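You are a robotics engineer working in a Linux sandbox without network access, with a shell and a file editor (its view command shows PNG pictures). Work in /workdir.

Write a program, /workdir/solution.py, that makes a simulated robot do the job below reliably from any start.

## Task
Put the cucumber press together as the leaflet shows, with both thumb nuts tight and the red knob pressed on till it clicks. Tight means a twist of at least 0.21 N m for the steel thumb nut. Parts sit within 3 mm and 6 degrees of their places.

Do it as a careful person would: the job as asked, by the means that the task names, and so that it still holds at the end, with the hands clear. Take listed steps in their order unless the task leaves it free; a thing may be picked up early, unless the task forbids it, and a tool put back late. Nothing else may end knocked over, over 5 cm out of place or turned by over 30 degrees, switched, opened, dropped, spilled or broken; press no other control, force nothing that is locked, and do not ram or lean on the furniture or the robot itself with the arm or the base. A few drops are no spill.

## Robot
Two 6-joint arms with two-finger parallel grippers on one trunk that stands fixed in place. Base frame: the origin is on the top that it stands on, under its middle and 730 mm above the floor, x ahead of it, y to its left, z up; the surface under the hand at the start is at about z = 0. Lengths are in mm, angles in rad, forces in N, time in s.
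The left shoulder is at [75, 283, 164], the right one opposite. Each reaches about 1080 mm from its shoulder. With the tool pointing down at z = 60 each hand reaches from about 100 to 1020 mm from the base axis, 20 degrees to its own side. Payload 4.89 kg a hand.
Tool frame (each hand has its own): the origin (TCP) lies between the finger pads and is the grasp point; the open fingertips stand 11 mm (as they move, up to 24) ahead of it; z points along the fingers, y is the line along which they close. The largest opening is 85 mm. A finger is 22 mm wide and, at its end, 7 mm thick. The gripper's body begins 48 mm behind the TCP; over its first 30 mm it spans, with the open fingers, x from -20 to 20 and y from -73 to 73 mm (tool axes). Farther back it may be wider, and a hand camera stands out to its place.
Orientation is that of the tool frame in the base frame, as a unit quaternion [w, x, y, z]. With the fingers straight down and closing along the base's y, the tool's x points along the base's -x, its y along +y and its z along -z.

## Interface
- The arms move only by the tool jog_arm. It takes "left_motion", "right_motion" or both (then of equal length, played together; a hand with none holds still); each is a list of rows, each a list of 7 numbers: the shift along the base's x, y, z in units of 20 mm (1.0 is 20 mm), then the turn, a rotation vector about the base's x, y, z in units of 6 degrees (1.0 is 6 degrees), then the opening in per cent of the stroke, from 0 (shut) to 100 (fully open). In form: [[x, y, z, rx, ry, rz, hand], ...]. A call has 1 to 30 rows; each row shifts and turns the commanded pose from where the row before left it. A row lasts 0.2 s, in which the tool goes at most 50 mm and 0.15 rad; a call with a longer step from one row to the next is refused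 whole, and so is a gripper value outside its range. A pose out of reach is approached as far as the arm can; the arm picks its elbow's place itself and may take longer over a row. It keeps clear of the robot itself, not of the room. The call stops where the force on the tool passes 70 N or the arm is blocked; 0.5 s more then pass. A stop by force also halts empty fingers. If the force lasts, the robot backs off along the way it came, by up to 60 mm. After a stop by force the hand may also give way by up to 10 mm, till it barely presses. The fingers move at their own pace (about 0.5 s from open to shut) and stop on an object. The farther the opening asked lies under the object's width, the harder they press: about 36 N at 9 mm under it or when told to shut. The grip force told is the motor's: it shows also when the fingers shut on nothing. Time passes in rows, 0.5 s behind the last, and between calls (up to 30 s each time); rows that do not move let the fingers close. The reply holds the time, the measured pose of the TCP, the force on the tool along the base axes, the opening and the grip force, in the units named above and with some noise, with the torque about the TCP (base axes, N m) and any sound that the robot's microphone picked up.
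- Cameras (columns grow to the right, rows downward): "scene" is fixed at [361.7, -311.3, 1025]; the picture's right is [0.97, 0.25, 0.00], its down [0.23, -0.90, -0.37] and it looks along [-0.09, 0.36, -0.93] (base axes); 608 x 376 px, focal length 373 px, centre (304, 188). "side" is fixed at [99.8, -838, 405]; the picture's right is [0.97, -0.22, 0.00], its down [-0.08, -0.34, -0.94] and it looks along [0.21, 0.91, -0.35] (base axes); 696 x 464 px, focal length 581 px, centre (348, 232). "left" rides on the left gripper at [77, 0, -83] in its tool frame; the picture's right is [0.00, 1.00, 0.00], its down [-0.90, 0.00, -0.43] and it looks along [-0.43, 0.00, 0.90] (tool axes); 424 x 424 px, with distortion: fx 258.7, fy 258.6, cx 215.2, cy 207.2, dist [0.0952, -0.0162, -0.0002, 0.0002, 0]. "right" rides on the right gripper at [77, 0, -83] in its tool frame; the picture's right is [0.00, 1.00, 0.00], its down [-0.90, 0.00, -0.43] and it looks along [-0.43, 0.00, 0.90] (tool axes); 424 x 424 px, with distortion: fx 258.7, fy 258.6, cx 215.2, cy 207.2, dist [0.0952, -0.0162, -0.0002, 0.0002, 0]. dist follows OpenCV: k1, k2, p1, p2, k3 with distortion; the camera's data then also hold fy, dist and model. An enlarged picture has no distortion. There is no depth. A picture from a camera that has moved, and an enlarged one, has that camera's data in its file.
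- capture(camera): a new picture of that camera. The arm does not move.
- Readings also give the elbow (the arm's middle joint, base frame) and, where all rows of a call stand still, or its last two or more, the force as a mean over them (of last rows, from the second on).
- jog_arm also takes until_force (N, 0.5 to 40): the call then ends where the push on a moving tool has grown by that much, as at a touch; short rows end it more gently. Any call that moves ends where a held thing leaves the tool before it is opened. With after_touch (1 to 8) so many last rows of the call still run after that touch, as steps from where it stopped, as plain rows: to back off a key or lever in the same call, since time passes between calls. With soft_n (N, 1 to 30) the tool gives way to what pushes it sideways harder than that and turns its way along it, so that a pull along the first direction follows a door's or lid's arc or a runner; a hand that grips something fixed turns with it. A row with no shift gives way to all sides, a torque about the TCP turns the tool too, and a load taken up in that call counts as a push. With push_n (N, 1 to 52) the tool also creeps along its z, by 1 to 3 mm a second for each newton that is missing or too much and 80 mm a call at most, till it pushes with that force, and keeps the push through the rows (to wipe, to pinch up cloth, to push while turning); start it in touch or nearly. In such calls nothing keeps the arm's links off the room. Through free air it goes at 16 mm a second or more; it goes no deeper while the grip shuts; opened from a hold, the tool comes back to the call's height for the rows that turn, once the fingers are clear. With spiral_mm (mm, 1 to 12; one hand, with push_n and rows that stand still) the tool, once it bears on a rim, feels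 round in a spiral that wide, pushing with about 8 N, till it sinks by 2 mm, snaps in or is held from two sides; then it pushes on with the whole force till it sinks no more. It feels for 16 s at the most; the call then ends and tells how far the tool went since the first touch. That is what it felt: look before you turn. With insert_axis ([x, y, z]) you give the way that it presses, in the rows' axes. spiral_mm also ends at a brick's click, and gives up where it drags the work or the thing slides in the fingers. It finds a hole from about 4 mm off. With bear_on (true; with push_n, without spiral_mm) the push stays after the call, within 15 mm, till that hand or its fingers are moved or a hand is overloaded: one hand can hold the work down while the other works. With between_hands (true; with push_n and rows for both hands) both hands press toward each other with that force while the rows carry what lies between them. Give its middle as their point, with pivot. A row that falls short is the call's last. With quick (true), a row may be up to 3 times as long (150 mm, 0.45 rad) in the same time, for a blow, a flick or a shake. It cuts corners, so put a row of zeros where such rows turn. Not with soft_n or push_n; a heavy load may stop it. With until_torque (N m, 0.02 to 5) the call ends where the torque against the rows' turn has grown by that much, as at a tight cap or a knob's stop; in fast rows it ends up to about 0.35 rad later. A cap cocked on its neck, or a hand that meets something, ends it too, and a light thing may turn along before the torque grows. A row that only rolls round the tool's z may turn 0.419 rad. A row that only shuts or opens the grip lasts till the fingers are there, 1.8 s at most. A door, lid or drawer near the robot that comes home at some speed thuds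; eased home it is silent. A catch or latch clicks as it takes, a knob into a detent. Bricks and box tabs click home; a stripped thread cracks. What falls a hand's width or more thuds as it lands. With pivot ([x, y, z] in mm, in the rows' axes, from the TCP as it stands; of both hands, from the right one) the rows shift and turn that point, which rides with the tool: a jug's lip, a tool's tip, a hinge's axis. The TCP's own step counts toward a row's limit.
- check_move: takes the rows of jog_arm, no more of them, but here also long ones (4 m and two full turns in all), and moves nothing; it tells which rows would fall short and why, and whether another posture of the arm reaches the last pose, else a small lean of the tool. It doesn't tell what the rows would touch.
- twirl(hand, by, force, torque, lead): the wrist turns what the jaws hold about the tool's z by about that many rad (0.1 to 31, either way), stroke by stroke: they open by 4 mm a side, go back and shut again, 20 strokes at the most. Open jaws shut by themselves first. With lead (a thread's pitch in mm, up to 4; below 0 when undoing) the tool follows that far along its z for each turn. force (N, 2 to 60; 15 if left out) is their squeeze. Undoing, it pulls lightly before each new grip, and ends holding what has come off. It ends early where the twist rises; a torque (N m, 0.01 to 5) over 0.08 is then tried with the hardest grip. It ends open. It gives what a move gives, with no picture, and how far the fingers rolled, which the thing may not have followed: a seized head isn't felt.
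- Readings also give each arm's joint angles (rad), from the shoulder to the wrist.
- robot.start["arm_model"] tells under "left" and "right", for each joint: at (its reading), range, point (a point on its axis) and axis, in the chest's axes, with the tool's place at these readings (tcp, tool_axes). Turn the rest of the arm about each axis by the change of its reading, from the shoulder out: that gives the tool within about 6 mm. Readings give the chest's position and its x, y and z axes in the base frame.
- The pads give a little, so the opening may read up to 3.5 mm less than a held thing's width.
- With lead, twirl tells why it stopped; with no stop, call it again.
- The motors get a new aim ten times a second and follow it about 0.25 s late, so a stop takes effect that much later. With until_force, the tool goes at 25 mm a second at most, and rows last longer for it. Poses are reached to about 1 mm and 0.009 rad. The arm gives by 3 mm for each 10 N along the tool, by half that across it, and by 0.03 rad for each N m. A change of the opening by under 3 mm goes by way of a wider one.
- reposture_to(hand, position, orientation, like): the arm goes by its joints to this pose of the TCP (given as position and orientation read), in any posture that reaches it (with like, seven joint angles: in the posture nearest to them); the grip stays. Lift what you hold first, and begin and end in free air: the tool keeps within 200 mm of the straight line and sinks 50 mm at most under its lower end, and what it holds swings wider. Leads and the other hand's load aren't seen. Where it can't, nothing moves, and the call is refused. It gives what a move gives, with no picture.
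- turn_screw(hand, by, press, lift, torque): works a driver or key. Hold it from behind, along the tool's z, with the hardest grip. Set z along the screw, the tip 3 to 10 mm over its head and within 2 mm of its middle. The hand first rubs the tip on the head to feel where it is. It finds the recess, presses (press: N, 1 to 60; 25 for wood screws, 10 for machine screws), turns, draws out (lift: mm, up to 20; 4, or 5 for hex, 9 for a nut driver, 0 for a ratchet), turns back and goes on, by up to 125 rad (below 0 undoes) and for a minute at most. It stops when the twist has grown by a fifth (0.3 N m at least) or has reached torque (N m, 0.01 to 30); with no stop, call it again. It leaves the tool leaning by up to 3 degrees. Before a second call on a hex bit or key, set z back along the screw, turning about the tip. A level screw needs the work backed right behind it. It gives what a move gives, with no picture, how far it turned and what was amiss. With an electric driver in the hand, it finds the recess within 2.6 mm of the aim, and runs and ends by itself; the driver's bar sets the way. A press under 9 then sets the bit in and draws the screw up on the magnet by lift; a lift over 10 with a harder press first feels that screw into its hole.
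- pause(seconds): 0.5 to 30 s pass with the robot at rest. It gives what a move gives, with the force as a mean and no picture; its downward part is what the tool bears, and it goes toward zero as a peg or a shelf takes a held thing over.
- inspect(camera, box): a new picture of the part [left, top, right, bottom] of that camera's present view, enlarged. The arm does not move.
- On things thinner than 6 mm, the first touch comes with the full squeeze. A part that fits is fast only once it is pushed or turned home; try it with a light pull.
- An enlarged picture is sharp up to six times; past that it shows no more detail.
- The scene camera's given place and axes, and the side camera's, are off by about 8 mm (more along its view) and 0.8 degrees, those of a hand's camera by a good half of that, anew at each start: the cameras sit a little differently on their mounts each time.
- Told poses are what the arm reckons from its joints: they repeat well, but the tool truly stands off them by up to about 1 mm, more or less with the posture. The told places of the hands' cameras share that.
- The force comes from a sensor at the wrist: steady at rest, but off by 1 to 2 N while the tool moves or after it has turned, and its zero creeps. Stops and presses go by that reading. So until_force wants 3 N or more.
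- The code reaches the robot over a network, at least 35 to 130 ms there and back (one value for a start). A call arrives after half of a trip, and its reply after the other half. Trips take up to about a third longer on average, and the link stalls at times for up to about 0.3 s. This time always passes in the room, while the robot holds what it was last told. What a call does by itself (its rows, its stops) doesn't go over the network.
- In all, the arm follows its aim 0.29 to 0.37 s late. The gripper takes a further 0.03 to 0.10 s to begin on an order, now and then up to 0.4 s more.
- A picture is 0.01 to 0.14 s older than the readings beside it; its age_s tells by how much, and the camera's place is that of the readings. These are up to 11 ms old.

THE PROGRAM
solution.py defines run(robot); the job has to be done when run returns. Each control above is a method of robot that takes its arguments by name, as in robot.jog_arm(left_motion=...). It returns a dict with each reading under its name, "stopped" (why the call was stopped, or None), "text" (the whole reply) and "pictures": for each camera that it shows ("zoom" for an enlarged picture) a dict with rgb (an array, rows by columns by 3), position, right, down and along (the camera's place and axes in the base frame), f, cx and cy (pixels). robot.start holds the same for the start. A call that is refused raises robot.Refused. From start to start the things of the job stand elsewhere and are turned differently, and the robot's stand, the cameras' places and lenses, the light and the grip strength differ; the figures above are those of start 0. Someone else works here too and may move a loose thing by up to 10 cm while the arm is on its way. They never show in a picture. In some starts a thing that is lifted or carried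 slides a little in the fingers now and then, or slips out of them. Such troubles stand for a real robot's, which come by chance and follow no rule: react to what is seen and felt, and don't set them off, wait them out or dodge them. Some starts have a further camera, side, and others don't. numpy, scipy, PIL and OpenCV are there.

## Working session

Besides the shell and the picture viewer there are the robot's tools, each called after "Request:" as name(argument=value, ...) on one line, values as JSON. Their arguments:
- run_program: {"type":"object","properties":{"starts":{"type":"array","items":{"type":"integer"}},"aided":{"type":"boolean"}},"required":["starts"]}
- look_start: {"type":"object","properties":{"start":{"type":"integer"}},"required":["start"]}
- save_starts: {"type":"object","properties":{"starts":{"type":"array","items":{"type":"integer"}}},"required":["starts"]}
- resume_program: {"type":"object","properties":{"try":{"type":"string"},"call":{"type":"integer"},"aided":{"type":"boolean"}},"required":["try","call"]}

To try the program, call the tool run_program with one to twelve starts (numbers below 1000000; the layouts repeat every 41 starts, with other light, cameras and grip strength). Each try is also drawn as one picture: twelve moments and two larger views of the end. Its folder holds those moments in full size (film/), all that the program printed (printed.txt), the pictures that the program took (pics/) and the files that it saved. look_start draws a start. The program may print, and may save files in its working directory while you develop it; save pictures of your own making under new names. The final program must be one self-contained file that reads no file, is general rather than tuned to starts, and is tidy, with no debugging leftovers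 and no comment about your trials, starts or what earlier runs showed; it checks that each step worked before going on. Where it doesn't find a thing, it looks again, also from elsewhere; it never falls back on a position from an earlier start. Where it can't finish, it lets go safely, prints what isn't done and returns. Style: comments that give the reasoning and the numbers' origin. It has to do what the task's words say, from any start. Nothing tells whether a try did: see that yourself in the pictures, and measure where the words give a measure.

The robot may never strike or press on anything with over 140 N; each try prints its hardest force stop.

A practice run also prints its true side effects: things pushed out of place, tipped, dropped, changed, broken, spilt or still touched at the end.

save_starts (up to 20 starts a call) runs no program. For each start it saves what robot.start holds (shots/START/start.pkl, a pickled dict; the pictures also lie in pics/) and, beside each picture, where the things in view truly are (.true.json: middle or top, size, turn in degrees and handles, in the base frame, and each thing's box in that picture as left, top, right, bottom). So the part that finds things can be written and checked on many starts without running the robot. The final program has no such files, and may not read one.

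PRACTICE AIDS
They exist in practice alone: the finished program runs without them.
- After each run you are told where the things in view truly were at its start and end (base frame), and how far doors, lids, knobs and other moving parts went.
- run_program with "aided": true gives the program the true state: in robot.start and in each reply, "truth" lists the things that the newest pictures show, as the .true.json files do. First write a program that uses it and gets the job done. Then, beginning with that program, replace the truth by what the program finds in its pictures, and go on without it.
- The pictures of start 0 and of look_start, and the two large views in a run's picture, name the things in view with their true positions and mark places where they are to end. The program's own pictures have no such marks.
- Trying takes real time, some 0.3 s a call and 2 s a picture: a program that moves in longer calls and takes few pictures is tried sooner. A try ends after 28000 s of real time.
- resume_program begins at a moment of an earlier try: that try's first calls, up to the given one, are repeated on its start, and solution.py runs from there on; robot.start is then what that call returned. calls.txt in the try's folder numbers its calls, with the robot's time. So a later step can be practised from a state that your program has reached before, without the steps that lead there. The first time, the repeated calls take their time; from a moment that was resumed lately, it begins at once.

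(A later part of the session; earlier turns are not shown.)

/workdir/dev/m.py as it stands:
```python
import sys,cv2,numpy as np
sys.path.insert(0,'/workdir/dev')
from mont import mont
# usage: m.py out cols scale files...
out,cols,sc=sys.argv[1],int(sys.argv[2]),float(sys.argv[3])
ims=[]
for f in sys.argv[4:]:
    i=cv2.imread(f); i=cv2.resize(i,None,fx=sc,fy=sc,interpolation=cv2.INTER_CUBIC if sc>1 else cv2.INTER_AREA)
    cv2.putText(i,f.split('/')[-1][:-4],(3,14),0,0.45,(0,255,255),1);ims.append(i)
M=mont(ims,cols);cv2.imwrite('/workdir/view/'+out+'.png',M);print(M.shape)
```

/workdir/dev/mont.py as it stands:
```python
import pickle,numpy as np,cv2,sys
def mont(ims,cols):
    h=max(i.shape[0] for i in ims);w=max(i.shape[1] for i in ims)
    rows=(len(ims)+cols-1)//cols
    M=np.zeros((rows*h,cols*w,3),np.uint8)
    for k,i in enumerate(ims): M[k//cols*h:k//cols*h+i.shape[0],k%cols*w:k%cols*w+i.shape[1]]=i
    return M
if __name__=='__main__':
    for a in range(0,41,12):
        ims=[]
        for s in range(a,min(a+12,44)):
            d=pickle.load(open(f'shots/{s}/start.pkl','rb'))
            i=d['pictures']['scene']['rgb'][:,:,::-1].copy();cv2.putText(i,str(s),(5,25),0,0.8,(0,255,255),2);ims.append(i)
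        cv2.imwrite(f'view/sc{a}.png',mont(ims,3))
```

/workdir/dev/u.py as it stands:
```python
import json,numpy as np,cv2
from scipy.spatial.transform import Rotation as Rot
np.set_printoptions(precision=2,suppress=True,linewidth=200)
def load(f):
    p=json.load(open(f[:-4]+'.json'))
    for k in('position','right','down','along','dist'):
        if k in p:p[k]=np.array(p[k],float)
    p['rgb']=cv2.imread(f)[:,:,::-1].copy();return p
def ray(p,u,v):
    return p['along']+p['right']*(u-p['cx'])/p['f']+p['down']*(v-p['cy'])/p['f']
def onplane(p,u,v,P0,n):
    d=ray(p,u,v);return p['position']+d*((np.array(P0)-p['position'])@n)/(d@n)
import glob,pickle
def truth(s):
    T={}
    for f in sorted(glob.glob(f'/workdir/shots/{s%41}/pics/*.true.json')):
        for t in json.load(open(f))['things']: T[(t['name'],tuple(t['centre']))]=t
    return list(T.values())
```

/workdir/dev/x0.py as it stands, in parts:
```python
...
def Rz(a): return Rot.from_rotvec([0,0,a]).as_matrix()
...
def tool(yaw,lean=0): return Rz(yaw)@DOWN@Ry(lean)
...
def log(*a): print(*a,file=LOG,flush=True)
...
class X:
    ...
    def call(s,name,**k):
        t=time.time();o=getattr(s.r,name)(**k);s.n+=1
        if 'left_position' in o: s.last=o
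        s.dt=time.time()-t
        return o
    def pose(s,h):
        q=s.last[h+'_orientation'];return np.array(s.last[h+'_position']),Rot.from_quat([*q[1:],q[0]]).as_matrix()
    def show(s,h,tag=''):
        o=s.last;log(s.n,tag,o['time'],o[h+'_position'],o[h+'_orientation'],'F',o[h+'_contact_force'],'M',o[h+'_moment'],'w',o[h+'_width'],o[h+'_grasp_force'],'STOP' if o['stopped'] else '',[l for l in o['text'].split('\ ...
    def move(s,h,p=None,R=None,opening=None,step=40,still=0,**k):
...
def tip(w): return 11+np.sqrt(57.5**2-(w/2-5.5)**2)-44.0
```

View /workdir/view/a.png

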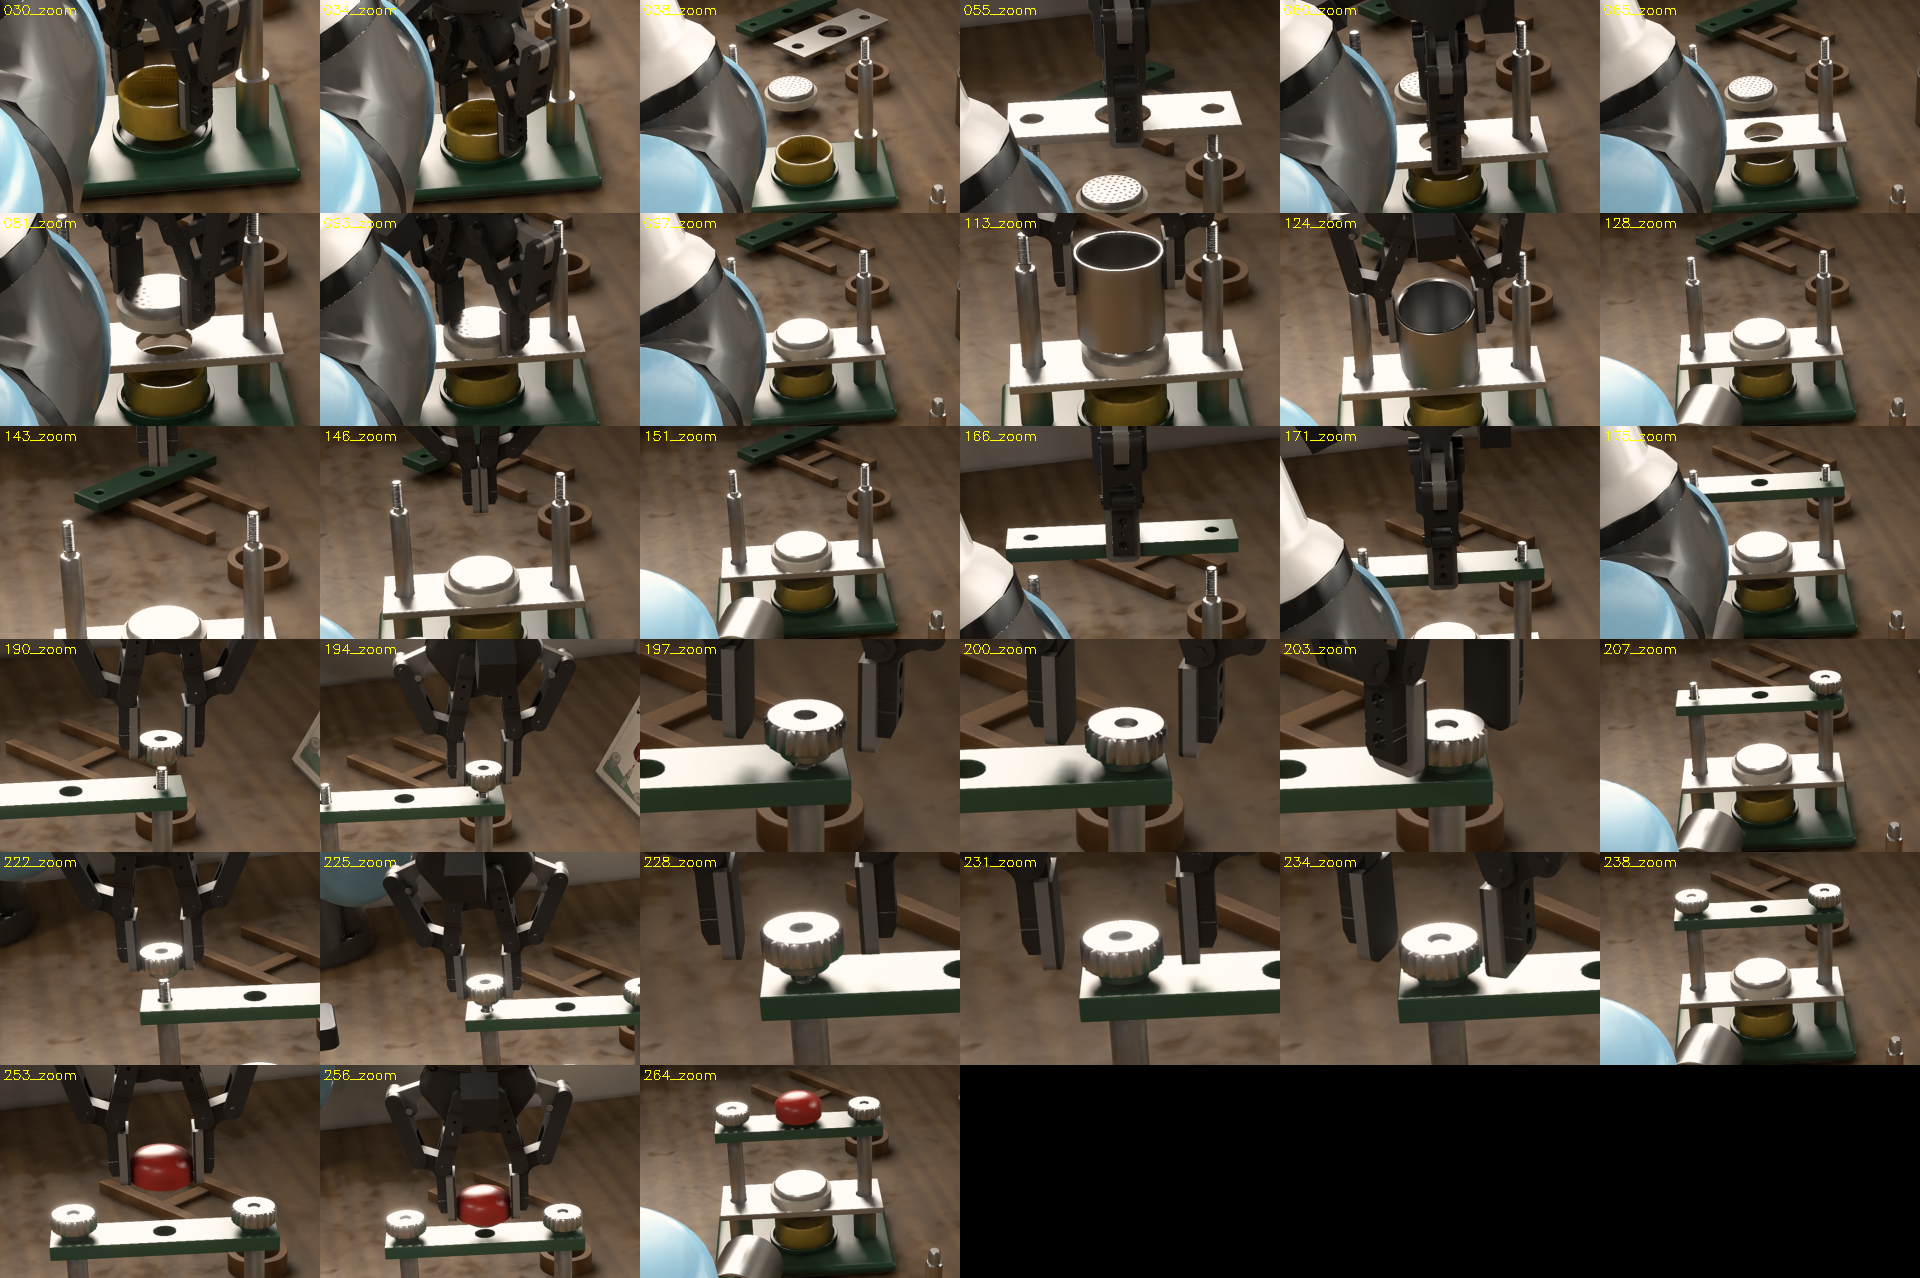

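```bash
cd /workdir; df -h . | tail -1; du -sh runs; mkdir -p dev/src
cat > dev/c1.py <<'E'
def travel(x,h,p,yaw,op=100):
    s=1 if h=='left' else -1;B=np.array([60,420.*s])
    def az(p):
        d=p[:2]-B;return np.arctan2(d[1]*-s+0,d[0])*-s+s*np.arcsin(min(1,134/np.linalg.norm(d)))
    p0,R0=x.cmd[h];p=np.array(p,float)
    wrap=lambda a:(a+np.pi)%(2*np.pi)-np.pi
    y0=az(p0)+wrap(np.arctan2(-R0[1,0],-R0[0,0])-az(p0));y1=az(p)+wrap(yaw-az(p))
    t=np.linspace(0,1,400);P=p0+t[:,None]*(p-p0);d=P[:,:2]-B;r=np.linalg.norm(d,axis=1);lim=min(260,r[0],r[-1])
    P[:,:2]=B+d*(np.maximum(r,lim)/r)[:,None];Y=y0+t*(y1-y0)
    c=np.r_[0,np.cumsum(np.maximum(np.linalg.norm(np.diff(P,axis=0),axis=1)/45,abs(np.diff(Y))/.14))]
    n=max(1,int(np.ceil(c[-1])));u=np.linspace(0,c[-1],n+1)
    P=np.stack([np.interp(u,c,P[:,i]) for i in range(3)],1);Y=np.interp(u,c,Y)
    rows=[[*(d/20).tolist(),0,0,float(np.degrees(a)/6),op] for d,a in zip(np.diff(P,axis=0),np.diff(Y))]
    for i in range(0,len(rows),30):
        o=x.call('jog_arm',**{h+'_motion':rows[i:i+30]});x.show(h,'travel %s'%p)
    x.open[h]=op
    x.cmd[h]=x.pose(h) if o['stopped'] or 'out of reach' in o['text'] else (p,Rz(y1-y0)@R0)
def run(robot):
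    x=X(robot);rec=[];t0=time.time()
    T=list(x.truth)
    def snap(h,tag,box):
        o=x.call('inspect',camera=h,box=box);p=dict(o['pictures']['zoom']);p.pop('rgb');rec.append((tag,h,x.pose(h),p,o.get('truth')));return p
    def zoom(h,tag,P,r):
        p,R=x.pose(h);d=R.T@(np.array(P)-p)-[77,0,-83];w=d@[-.43,0,.903];u=d[1]/w;v=d@[-.903,0,-.43]/w;k=1+.0952*(u*u+v*v)
        c=np.array([215+258.7*u*k,207+258.7*v*k]);q=max(35,r*258/w);c=np.clip(c,q,424-q)
        snap(h,tag,[int(c[0]-q),int(c[1]-q),int(c[0]+q),int(c[1]+q)])
    def over(h,c,z,yaw): travel(x,h,[c[0]+77*np.cos(yaw),c[1]+77*np.sin(yaw),z],yaw)
    for h in('left','right'): x.move(h,[*x.pose(h)[0][:2],400],tool(0))
    order=sorted(('left','right'),key=lambda h:-abs(x.pose(h)[0][1]-(420 if h=='left' else -420)))
    for h in order: s=1 if h=='left' else -1;travel(x,h,[380,330*s,400],0)
    def park(h): s=1 if h=='left' else -1;travel(x,h,[-90,200*s,400],-s*1.6)
    park('left')
    for h in('right','left'):
        s=1 if h=='left' else -1
        for c,yaw in (((280,100*s),s*1.57),((330,450*s),-s*1.57)):
            over(h,c,410,yaw)
            snap(h,'survey',[0,0,424,424]);snap(h,'tile',[0,0,250,250]);snap(h,'tile',[174,0,424,250])
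        b=[t for t in T if t['name']=='press base'][0];c=b['centre']
        for z,yaw in ((330,-s*.8+1.9),(240,-s*.8),(240,-s*.8-1.9)):
            over(h,c,z,yaw);snap(h,'near:press base',[90,0,340,250])
            a=np.radians(b['yaw'])
            for k in(1,-1):zoom(h,'tip',[c[0]+k*60*np.cos(a),c[1]+k*60*np.sin(a),153],20)
        for t in sorted(T,key=lambda t:t['centre'][1]*s):
            c=t['centre']
            if t['name'].split()[-1] not in('cup','shelf','funnel','barrel','plunger','yoke','nut','knob') or c[1]*s<0:continue
            d=np.array(c[:2])-[60,420*s];yaw=np.arctan2(d[1],d[0]);r=np.linalg.norm(d)
            cc=np.array([60,420*s])+d/r*max(r,180)
            if c[0]>400: yaw=-s*1.9
            over(h,cc,230,yaw);snap(h,'near:'+t['name'],[90,0,340,250]);zoom(h,'zoom:'+t['name'],c,t['size'][0]/2+18)
        if h=='right':park(h)
    x.call('capture',camera='scene')
    pickle.dump((rec,T),open('rec.pkl','wb'));log('real',t0,time.time())
E
cat dev/x0.py dev/c1.py > solution.py
python3 - <<'E'
import sys;sys.path.insert(0,'dev')
from u import *
o=[]
for s in range(41):
    b=[t for t in truth(s) if t['name']=='press base'][0];a=np.radians(b['yaw']);c=np.array(b['centre'][:2])
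    o.append((round(min(np.linalg.norm(c+k*60*np.array([np.cos(a),np.sin(a)])-[60,y]) for k in(1,-1) for y in(420,-420))),s,c.tolist()))
print(sorted(o)[:5],sorted(o,key=lambda t:t[2][0])[:4])
E
```

```text
/dev/vda        252G  1.7G   80G   3% /
134M	runs
[(238, 15, [184.0, -184.0]), (264, 23, [138.0, -109.0]), (280, 39, [160.0, -95.0]), (285, 7, [173.0, -95.0]), (292, 4, [271.0, -161.0])] [(264, 23, [138.0, -109.0]), (346, 20, [140.0, 25.0]), (327, 36, [152.0, -50.0]), (370, 14, [158.0, -34.0])]
```

Request:
run_program(starts=[0,4,6,8,9,12,16,19], aided=true)

```text
start 0: the program ran to its end; ended at 77 s after 74 calls; force stops 0; side effects: pressed on window sash2 with the arm or base; picture: runs/011_start0/film.png
truly, at the start (base frame, mm): press base middle [202.0, -75.0, 76.0], turned 165.0 degrees; juice cup middle [263.0, 74.0, 13.0], turned 47.0 degrees; press shelf middle [223.0, 295.0, 15.0], turned -17.0 degrees; strainer funnel middle [130.0, 131.0, 16.0], turned 12.0 degrees; press barrel middle [404.0, -23.0, 30.0], turned 4.0 degrees; press plunger middle [134.0, -217.0, 47.0], turned 87.0 degrees; press yoke middle [247.0, 374.0, 17.0], turned -17.0 degrees; steel thumb nut middle [207.0, -252.0, 8.0], turned -32.0 degrees; steel thumb nut middle [247.0, -352.0, 8.0], turned 94.0 degrees; palm knob middle [361.0, -208.0, 13.0], turned 63.0 degrees; cucumber press leaflet middle [575.0, 93.0, 133.0], turned -83.0 degrees; strainer rest middle [365.0, 170.0, 9.0], turned -90.0 degrees; cell cap middle [465.0, -465.0, 13.0], turned -90.0 degrees; cell cap middle [390.0, -465.0, 13.0], turned -90.0 degrees
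truly, at the end (base frame, mm): press base middle [202.0, -75.0, 76.0], turned 165.0 degrees; juice cup middle [263.0, 74.0, 13.0], turned 47.0 degrees; press shelf middle [223.0, 295.0, 15.0], turned -17.0 degrees; strainer funnel middle [130.0, 131.0, 16.0], turned 12.0 degrees; press barrel middle [404.0, -23.0, 30.0], turned 4.0 degrees; press plunger middle [134.0, -217.0, 47.0], turned 87.0 degrees; press yoke middle [247.0, 374.0, 17.0], turned -17.0 degrees; steel thumb nut middle [207.0, -252.0, 8.0], turned -32.0 degrees; steel thumb nut middle [247.0, -352.0, 8.0], turned 94.0 degrees; palm knob middle [361.0, -208.0, 13.0], turned 63.0 degrees; bar rest middle [234.0, 331.0, 6.0], turned -17.0 degrees; strainer rest middle [365.0, 170.0, 9.0], turned -90.0 degrees; cucumber press leaflet middle [575.0, 93.0, 133.0], turned -83.0 degrees

start 4: the program ran to its end; ended at 77 s after 74 calls; force stops 0; side effects: none; picture: runs/011_start4/film.png
truly, at the start (base frame, mm): press base middle [271.0, -161.0, 76.0], turned 9.0 degrees; juice cup middle [125.0, 119.0, 13.0], turned 139.0 degrees; press shelf middle [324.0, 151.0, 15.0], turned 0.0 degrees; strainer funnel middle [197.0, -37.0, 16.0], turned -147.0 degrees; press barrel middle [272.0, -481.0, 30.0], turned 117.0 degrees; press plunger middle [426.0, -279.0, 47.0], turned 24.0 degrees; press yoke middle [324.0, 234.0, 17.0], turned 0.0 degrees; steel thumb nut middle [337.0, -38.0, 8.0], turned -52.0 degrees; steel thumb nut middle [397.0, -400.0, 8.0], turned -157.0 degrees; palm knob middle [223.0, -301.0, 13.0], turned 179.0 degrees; cucumber press leaflet middle [568.0, 21.0, 133.0], turned -105.0 degrees; cell cap middle [465.0, -565.0, 13.0], turned -90.0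 degrees; cell cap middle [390.0, -565.0, 13.0], turned -90.0 degrees; gear cover middle [380.0, -655.0, 17.0], turned -180.0 degrees; cover rest middle [380.0, -655.0, 6.0], turned 0.0 degrees; round cell middle [320.0, -565.0, 25.0], turned -90.0 degrees
truly, at the end (base frame, mm): press base middle [271.0, -161.0, 76.0], turned 9.0 degrees; juice cup middle [125.0, 119.0, 13.0], turned 139.0 degrees; press shelf middle [324.0, 151.0, 15.0], turned 0.0 degrees; strainer funnel middle [197.0, -37.0, 16.0], turned -147.0 degrees; press barrel middle [272.0, -481.0, 30.0], turned 117.0 degrees; press plunger middle [426.0, -279.0, 47.0], turned 24.0 degrees; press yoke middle [324.0, 234.0, 17.0], turned 0.0 degrees; steel thumb nut middle [337.0, -38.0, 8.0], turned -52.0 degrees; steel thumb nut middle [397.0, -400.0, 8.0], turned -157.0 degrees; palm knob middle [223.0, -301.0, 13.0], turned 179.0 degrees; bar rest middle [324.0, 189.0, 6.0], turned 0.0 degrees; strainer rest middle [365.0, 70.0, 9.0], turned -90.0 degrees; cucumber press leaflet middle [568.0, 21.0, 133.0], turned -105.0 degrees
truly, parts that move: second left window handle turns from 0 (shut) to 90 (open) degrees: 0 at the start, 0 to 0 on the way, 0 at the end

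start 6: the program ran to its end; ended at 86 s after 74 calls; force stops 0; side effects: pressed on window with the arm or base; picture: runs/011_start6/film.png
truly, at the start (base frame, mm): press base middle [240.0, -50.0, 76.0], turned -90.0 degrees; juice cup middle [61.0, -98.0, 13.0], turned 12.0 degrees; press shelf middle [168.0, 221.0, 15.0], turned -16.0 degrees; strainer funnel middle [372.0, 30.0, 16.0], turned -53.0 degrees; press barrel middle [448.0, -304.0, 30.0], turned -164.0 degrees; press plunger middle [190.0, -457.0, 47.0], turned -79.0 degrees; press yoke middle [191.0, 300.0, 17.0], turned -16.0 degrees; steel thumb nut middle [300.0, -183.0, 8.0], turned -39.0 degrees; steel thumb nut middle [387.0, -135.0, 8.0], turned -129.0 degrees; palm knob middle [403.0, -58.0, 13.0], turned -148.0 degrees; cucumber press leaflet middle [564.0, 25.0, 133.0], turned -88.0 degrees; second left window handle middle [729.0, -415.0, 647.0], turned to 0.0 degrees (shut 0.0, open 90.0)
truly, at the end (base frame, mm): press base middle [240.0, -50.0, 76.0], turned -90.0 degrees; juice cup middle [61.0, -98.0, 13.0], turned 12.0 degrees; press shelf middle [168.0, 221.0, 15.0], turned -16.0 degrees; strainer funnel middle [372.0, 30.0, 16.0], turned -53.0 degrees; press barrel middle [448.0, -304.0, 30.0], turned -164.0 degrees; press plunger middle [190.0, -457.0, 47.0], turned -79.0 degrees; press yoke middle [191.0, 300.0, 17.0], turned -16.0 degrees; steel thumb nut middle [300.0, -183.0, 8.0], turned -39.0 degrees; steel thumb nut middle [387.0, -135.0, 8.0], turned -129.0 degrees; palm knob middle [403.0, -58.0, 13.0], turned -148.0 degrees; bar rest middle [179.0, 257.0, 6.0], turned -16.0 degrees; strainer rest middle [315.0, 120.0, 9.0],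 turned -90.0 degrees; cucumber press leaflet middle [564.0, 25.0, 133.0], turned -88.0 degrees
truly, parts that move: second left window handle turns from 0 (shut) to 90 (open) degrees: 0 at the start, 0 to 0 on the way, 0 at the end; second left window sash turns from 0 (shut) to 80 (open) degrees: 0 at the start, 0 to 0 on the way, 0 at the end

start 8: the program ran to its end; ended at 80 s after 74 calls; force stops 0; side effects: pressed on window sash2 with the arm or base; picture: runs/011_start8/film.png
truly, at the start (base frame, mm): press base middle [386.0, -13.0, 76.0], turned -162.0 degrees; juice cup middle [152.0, -6.0, 13.0], turned 46.0 degrees; press shelf middle [341.0, 259.0, 15.0], turned -1.0 degrees; strainer funnel middle [388.0, 462.0, 16.0], turned -120.0 degrees; press barrel middle [106.0, -98.0, 30.0], turned 7.0 degrees; press plunger middle [385.0, -217.0, 47.0], turned 35.0 degrees; press yoke middle [344.0, 342.0, 17.0], turned -1.0 degrees; steel thumb nut middle [480.0, -408.0, 8.0], turned 158.0 degrees; steel thumb nut middle [246.0, -108.0, 8.0], turned -15.0 degrees; palm knob middle [200.0, -193.0, 13.0], turned 49.0 degrees; cucumber press leaflet middle [598.0, -16.0, 133.0], turned -91.0 degrees; bar rest middle [342.0, 297.0, 6.0], turned -1.0 degrees; cell cap middle [465.0, -465.0, 13.0], turned -90.0 degrees; strainer rest middle [365.0, 170.0, 9.0], turned -90.0 degrees; cell cap middle [390.0, -465.0, 13.0], turned -90.0 degrees
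truly, at the end (base frame, mm): press base middle [386.0, -13.0, 76.0], turned -162.0 degrees; juice cup middle [152.0, -6.0, 13.0], turned 46.0 degrees; press shelf middle [341.0, 259.0, 15.0], turned -1.0 degrees; strainer funnel middle [388.0, 462.0, 16.0], turned -120.0 degrees; press barrel middle [106.0, -98.0, 30.0], turned 7.0 degrees; press plunger middle [385.0, -217.0, 47.0], turned 35.0 degrees; press yoke middle [344.0, 342.0, 17.0], turned -1.0 degrees; steel thumb nut middle [480.0, -408.0, 8.0], turned 158.0 degrees; steel thumb nut middle [246.0, -108.0, 8.0], turned -15.0 degrees; palm knob middle [200.0, -193.0, 13.0], turned 49.0 degrees; bar rest middle [342.0, 297.0, 6.0], turned -1.0 degrees; strainer rest middle [365.0, 170.0, 9.0], turned -90.0 degrees

start 9: the program ran to its end; ended at 74 s after 74 calls; force stops 0; side effects: none; picture: runs/011_start9/film.png
truly, at the start (base frame, mm): press base middle [212.0, 31.0, 76.0], turned -178.0 degrees; juice cup middle [377.0, -55.0, 13.0], turned 1.0 degrees; press shelf middle [191.0, 245.0, 15.0], turned -29.0 degrees; strainer funnel middle [450.0, 39.0, 16.0], turned -97.0 degrees; press barrel middle [461.0, -245.0, 30.0], turned -148.0 degrees; press plunger middle [243.0, -117.0, 47.0], turned 64.0 degrees; press yoke middle [230.0, 318.0, 17.0], turned -29.0 degrees; steel thumb nut middle [267.0, -271.0, 8.0], turned -132.0 degrees; steel thumb nut middle [125.0, -299.0, 8.0], turned 147.0 degrees; palm knob middle [432.0, -150.0, 13.0], turned 54.0 degrees; cucumber press leaflet middle [616.0, 25.0, 133.0], turned -91.0 degrees; strainer rest middle [365.0, 170.0, 9.0], turned -90.0 degrees; bar rest middle [209.0, 279.0, 6.0], turned -29.0 degrees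; cell cap middle [465.0, -465.0, 13.0], turned -90.0 degrees
truly, at the end (base frame, mm): press base middle [212.0, 31.0, 76.0], turned -178.0 degrees; juice cup middle [377.0, -55.0, 13.0], turned 1.0 degrees; press shelf middle [191.0, 245.0, 15.0], turned -29.0 degrees; strainer funnel middle [450.0, 39.0, 16.0], turned -97.0 degrees; press barrel middle [461.0, -245.0, 30.0], turned -148.0 degrees; press plunger middle [243.0, -117.0, 47.0], turned 64.0 degrees; press yoke middle [230.0, 318.0, 17.0], turned -29.0 degrees; steel thumb nut middle [267.0, -271.0, 8.0], turned -132.0 degrees; steel thumb nut middle [125.0, -299.0, 8.0], turned 147.0 degrees; palm knob middle [432.0, -150.0, 13.0], turned 54.0 degrees; bar rest middle [209.0, 279.0, 6.0], turned -29.0 degrees; strainer rest middle [365.0, 170.0, 9.0], turned -90.0 degrees; cucumber press leaflet middle [616.0, 25.0, 133.0], turned -91.0 degrees

start 12: the program ran to its end; ended at 76 s after 74 calls; force stops 0; side effects: none; picture: runs/011_start12/film.png
truly, at the start (base frame, mm): press base middle [347.0, 3.0, 76.0], turned 8.0 degrees; juice cup middle [210.0, 299.0, 13.0], turned 37.0 degrees; press shelf middle [318.0, 437.0, 15.0], turned -4.0 degrees; strainer funnel middle [394.0, 211.0, 16.0], turned 3.0 degrees; press barrel middle [89.0, -167.0, 30.0], turned 117.0 degrees; press plunger middle [-2.0, 135.0, 47.0], turned 13.0 degrees; press yoke middle [324.0, 520.0, 17.0], turned -4.0 degrees; steel thumb nut middle [140.0, -56.0, 8.0], turned -178.0 degrees; steel thumb nut middle [304.0, -105.0, 8.0], turned -74.0 degrees; palm knob middle [314.0, 247.0, 13.0], turned -135.0 degrees; cucumber press leaflet middle [572.0, 143.0, 133.0], turned -91.0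 degrees; bar rest middle [321.0, 475.0, 6.0], turned -4.0 degrees
truly, at the end (base frame, mm): press base middle [347.0, 3.0, 76.0], turned 8.0 degrees; juice cup middle [210.0, 299.0, 13.0], turned 37.0 degrees; press shelf middle [318.0, 437.0, 15.0], turned -4.0 degrees; strainer funnel middle [394.0, 211.0, 16.0], turned 3.0 degrees; press barrel middle [89.0, -167.0, 30.0], turned 117.0 degrees; press plunger middle [-2.0, 135.0, 47.0], turned 13.0 degrees; press yoke middle [324.0, 520.0, 17.0], turned -4.0 degrees; steel thumb nut middle [140.0, -56.0, 8.0], turned -178.0 degrees; steel thumb nut middle [304.0, -105.0, 8.0], turned -74.0 degrees; palm knob middle [314.0, 247.0, 13.0], turned -135.0 degrees; bar rest middle [321.0, 475.0, 6.0], turned -4.0 degrees; strainer rest middle [315.0, 320.0, 9.0], turned -90.0 degrees

start 16: the program ran to its end; ended at 74 s after 74 calls; force stops 0; side effects: pressed on window sash2 with the arm or base; picture: runs/011_start16/film.png
truly, at the start (base frame, mm): press base middle [253.0, 30.0, 76.0], turned -154.0 degrees; juice cup middle [281.0, 168.0, 13.0], turned -70.0 degrees; press shelf middle [358.0, 288.0, 15.0], turned -32.0 degrees; strainer funnel middle [413.0, 51.0, 18.0], turned -57.0 degrees; press barrel middle [253.0, -114.0, 30.0], turned -156.0 degrees; press plunger middle [344.0, -187.0, 47.0], turned 154.0 degrees; press yoke middle [402.0, 358.0, 17.0], turned -32.0 degrees; steel thumb nut middle [197.0, -276.0, 8.0], turned 20.0 degrees; steel thumb nut middle [188.0, -330.0, 8.0], turned -62.0 degrees; palm knob middle [290.0, -309.0, 13.0], turned 30.0 degrees; cucumber press leaflet middle [592.0, 43.0, 133.0], turned -91.0 degrees; strainer rest middle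 [413.0, 51.0, 9.0], turned -57.0 degrees; bar rest middle [378.0, 320.0, 6.0], turned -32.0 degrees
truly, at the end (base frame, mm): press base middle [253.0, 30.0, 76.0], turned -154.0 degrees; juice cup middle [281.0, 168.0, 13.0], turned -70.0 degrees; press shelf middle [358.0, 288.0, 15.0], turned -32.0 degrees; strainer funnel middle [413.0, 51.0, 18.0], turned -57.0 degrees; press barrel middle [253.0, -114.0, 30.0], turned -156.0 degrees; press plunger middle [344.0, -187.0, 47.0], turned 154.0 degrees; press yoke middle [402.0, 358.0, 17.0], turned -32.0 degrees; steel thumb nut middle [197.0, -276.0, 8.0], turned 20.0 degrees; steel thumb nut middle [188.0, -330.0, 8.0], turned -62.0 degrees; palm knob middle [290.0, -309.0, 13.0], turned 30.0 degrees; bar rest middle [378.0, 320.0, 6.0], turned -32.0 degrees; strainer rest middle [413.0, 51.0, 9.0], turned -57.0 degrees; cucumber press leaflet middle [592.0, 43.0, 133.0], turned -91.0 degrees

start 19: the program ran to its end; ended at 75 s after 74 calls; force stops 0; side effects: none; picture: runs/011_start19/film.png
truly, at the start (base frame, mm): press base middle [174.0, -73.0, 76.0], turned -15.0 degrees; juice cup middle [213.0, 80.0, 13.0], turned -43.0 degrees; press shelf middle [295.0, 188.0, 15.0], turned 7.0 degrees; strainer funnel middle [295.0, -266.0, 16.0], turned -159.0 degrees; press barrel middle [166.0, -246.0, 30.0], turned 131.0 degrees; press plunger middle [357.0, -373.0, 47.0], turned 141.0 degrees; press yoke middle [285.0, 270.0, 17.0], turned 7.0 degrees; steel thumb nut middle [214.0, -412.0, 8.0], turned -6.0 degrees; steel thumb nut middle [262.0, -502.0, 8.0], turned 99.0 degrees; palm knob middle [337.0, -158.0, 13.0], turned 62.0 degrees; cucumber press leaflet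 middle [554.0, -112.0, 133.0], turned -89.0 degrees; strainer rest middle [315.0, 70.0, 9.0], turned -90.0 degrees
truly, at the end (base frame, mm): press base middle [174.0, -73.0, 76.0], turned -15.0 degrees; juice cup middle [213.0, 80.0, 13.0], turned -43.0 degrees; press shelf middle [295.0, 188.0, 15.0], turned 7.0 degrees; strainer funnel middle [295.0, -266.0, 16.0], turned -159.0 degrees; press barrel middle [166.0, -246.0, 30.0], turned 131.0 degrees; press plunger middle [357.0, -373.0, 47.0], turned 141.0 degrees; press yoke middle [285.0, 270.0, 17.0], turned 7.0 degrees; steel thumb nut middle [214.0, -412.0, 8.0], turned -6.0 degrees; steel thumb nut middle [262.0, -502.0, 8.0], turned 99.0 degrees; palm knob middle [337.0, -158.0, 13.0], turned 62.0 degrees; bar rest middle [291.0, 225.0, 6.0], turned 7.0 degrees; strainer rest middle [315.0, 70.0, 9.0], turned -90.0 degrees; cucumber press leaflet middle [554.0, -112.0, 133.0], turned -89.0 degrees
```

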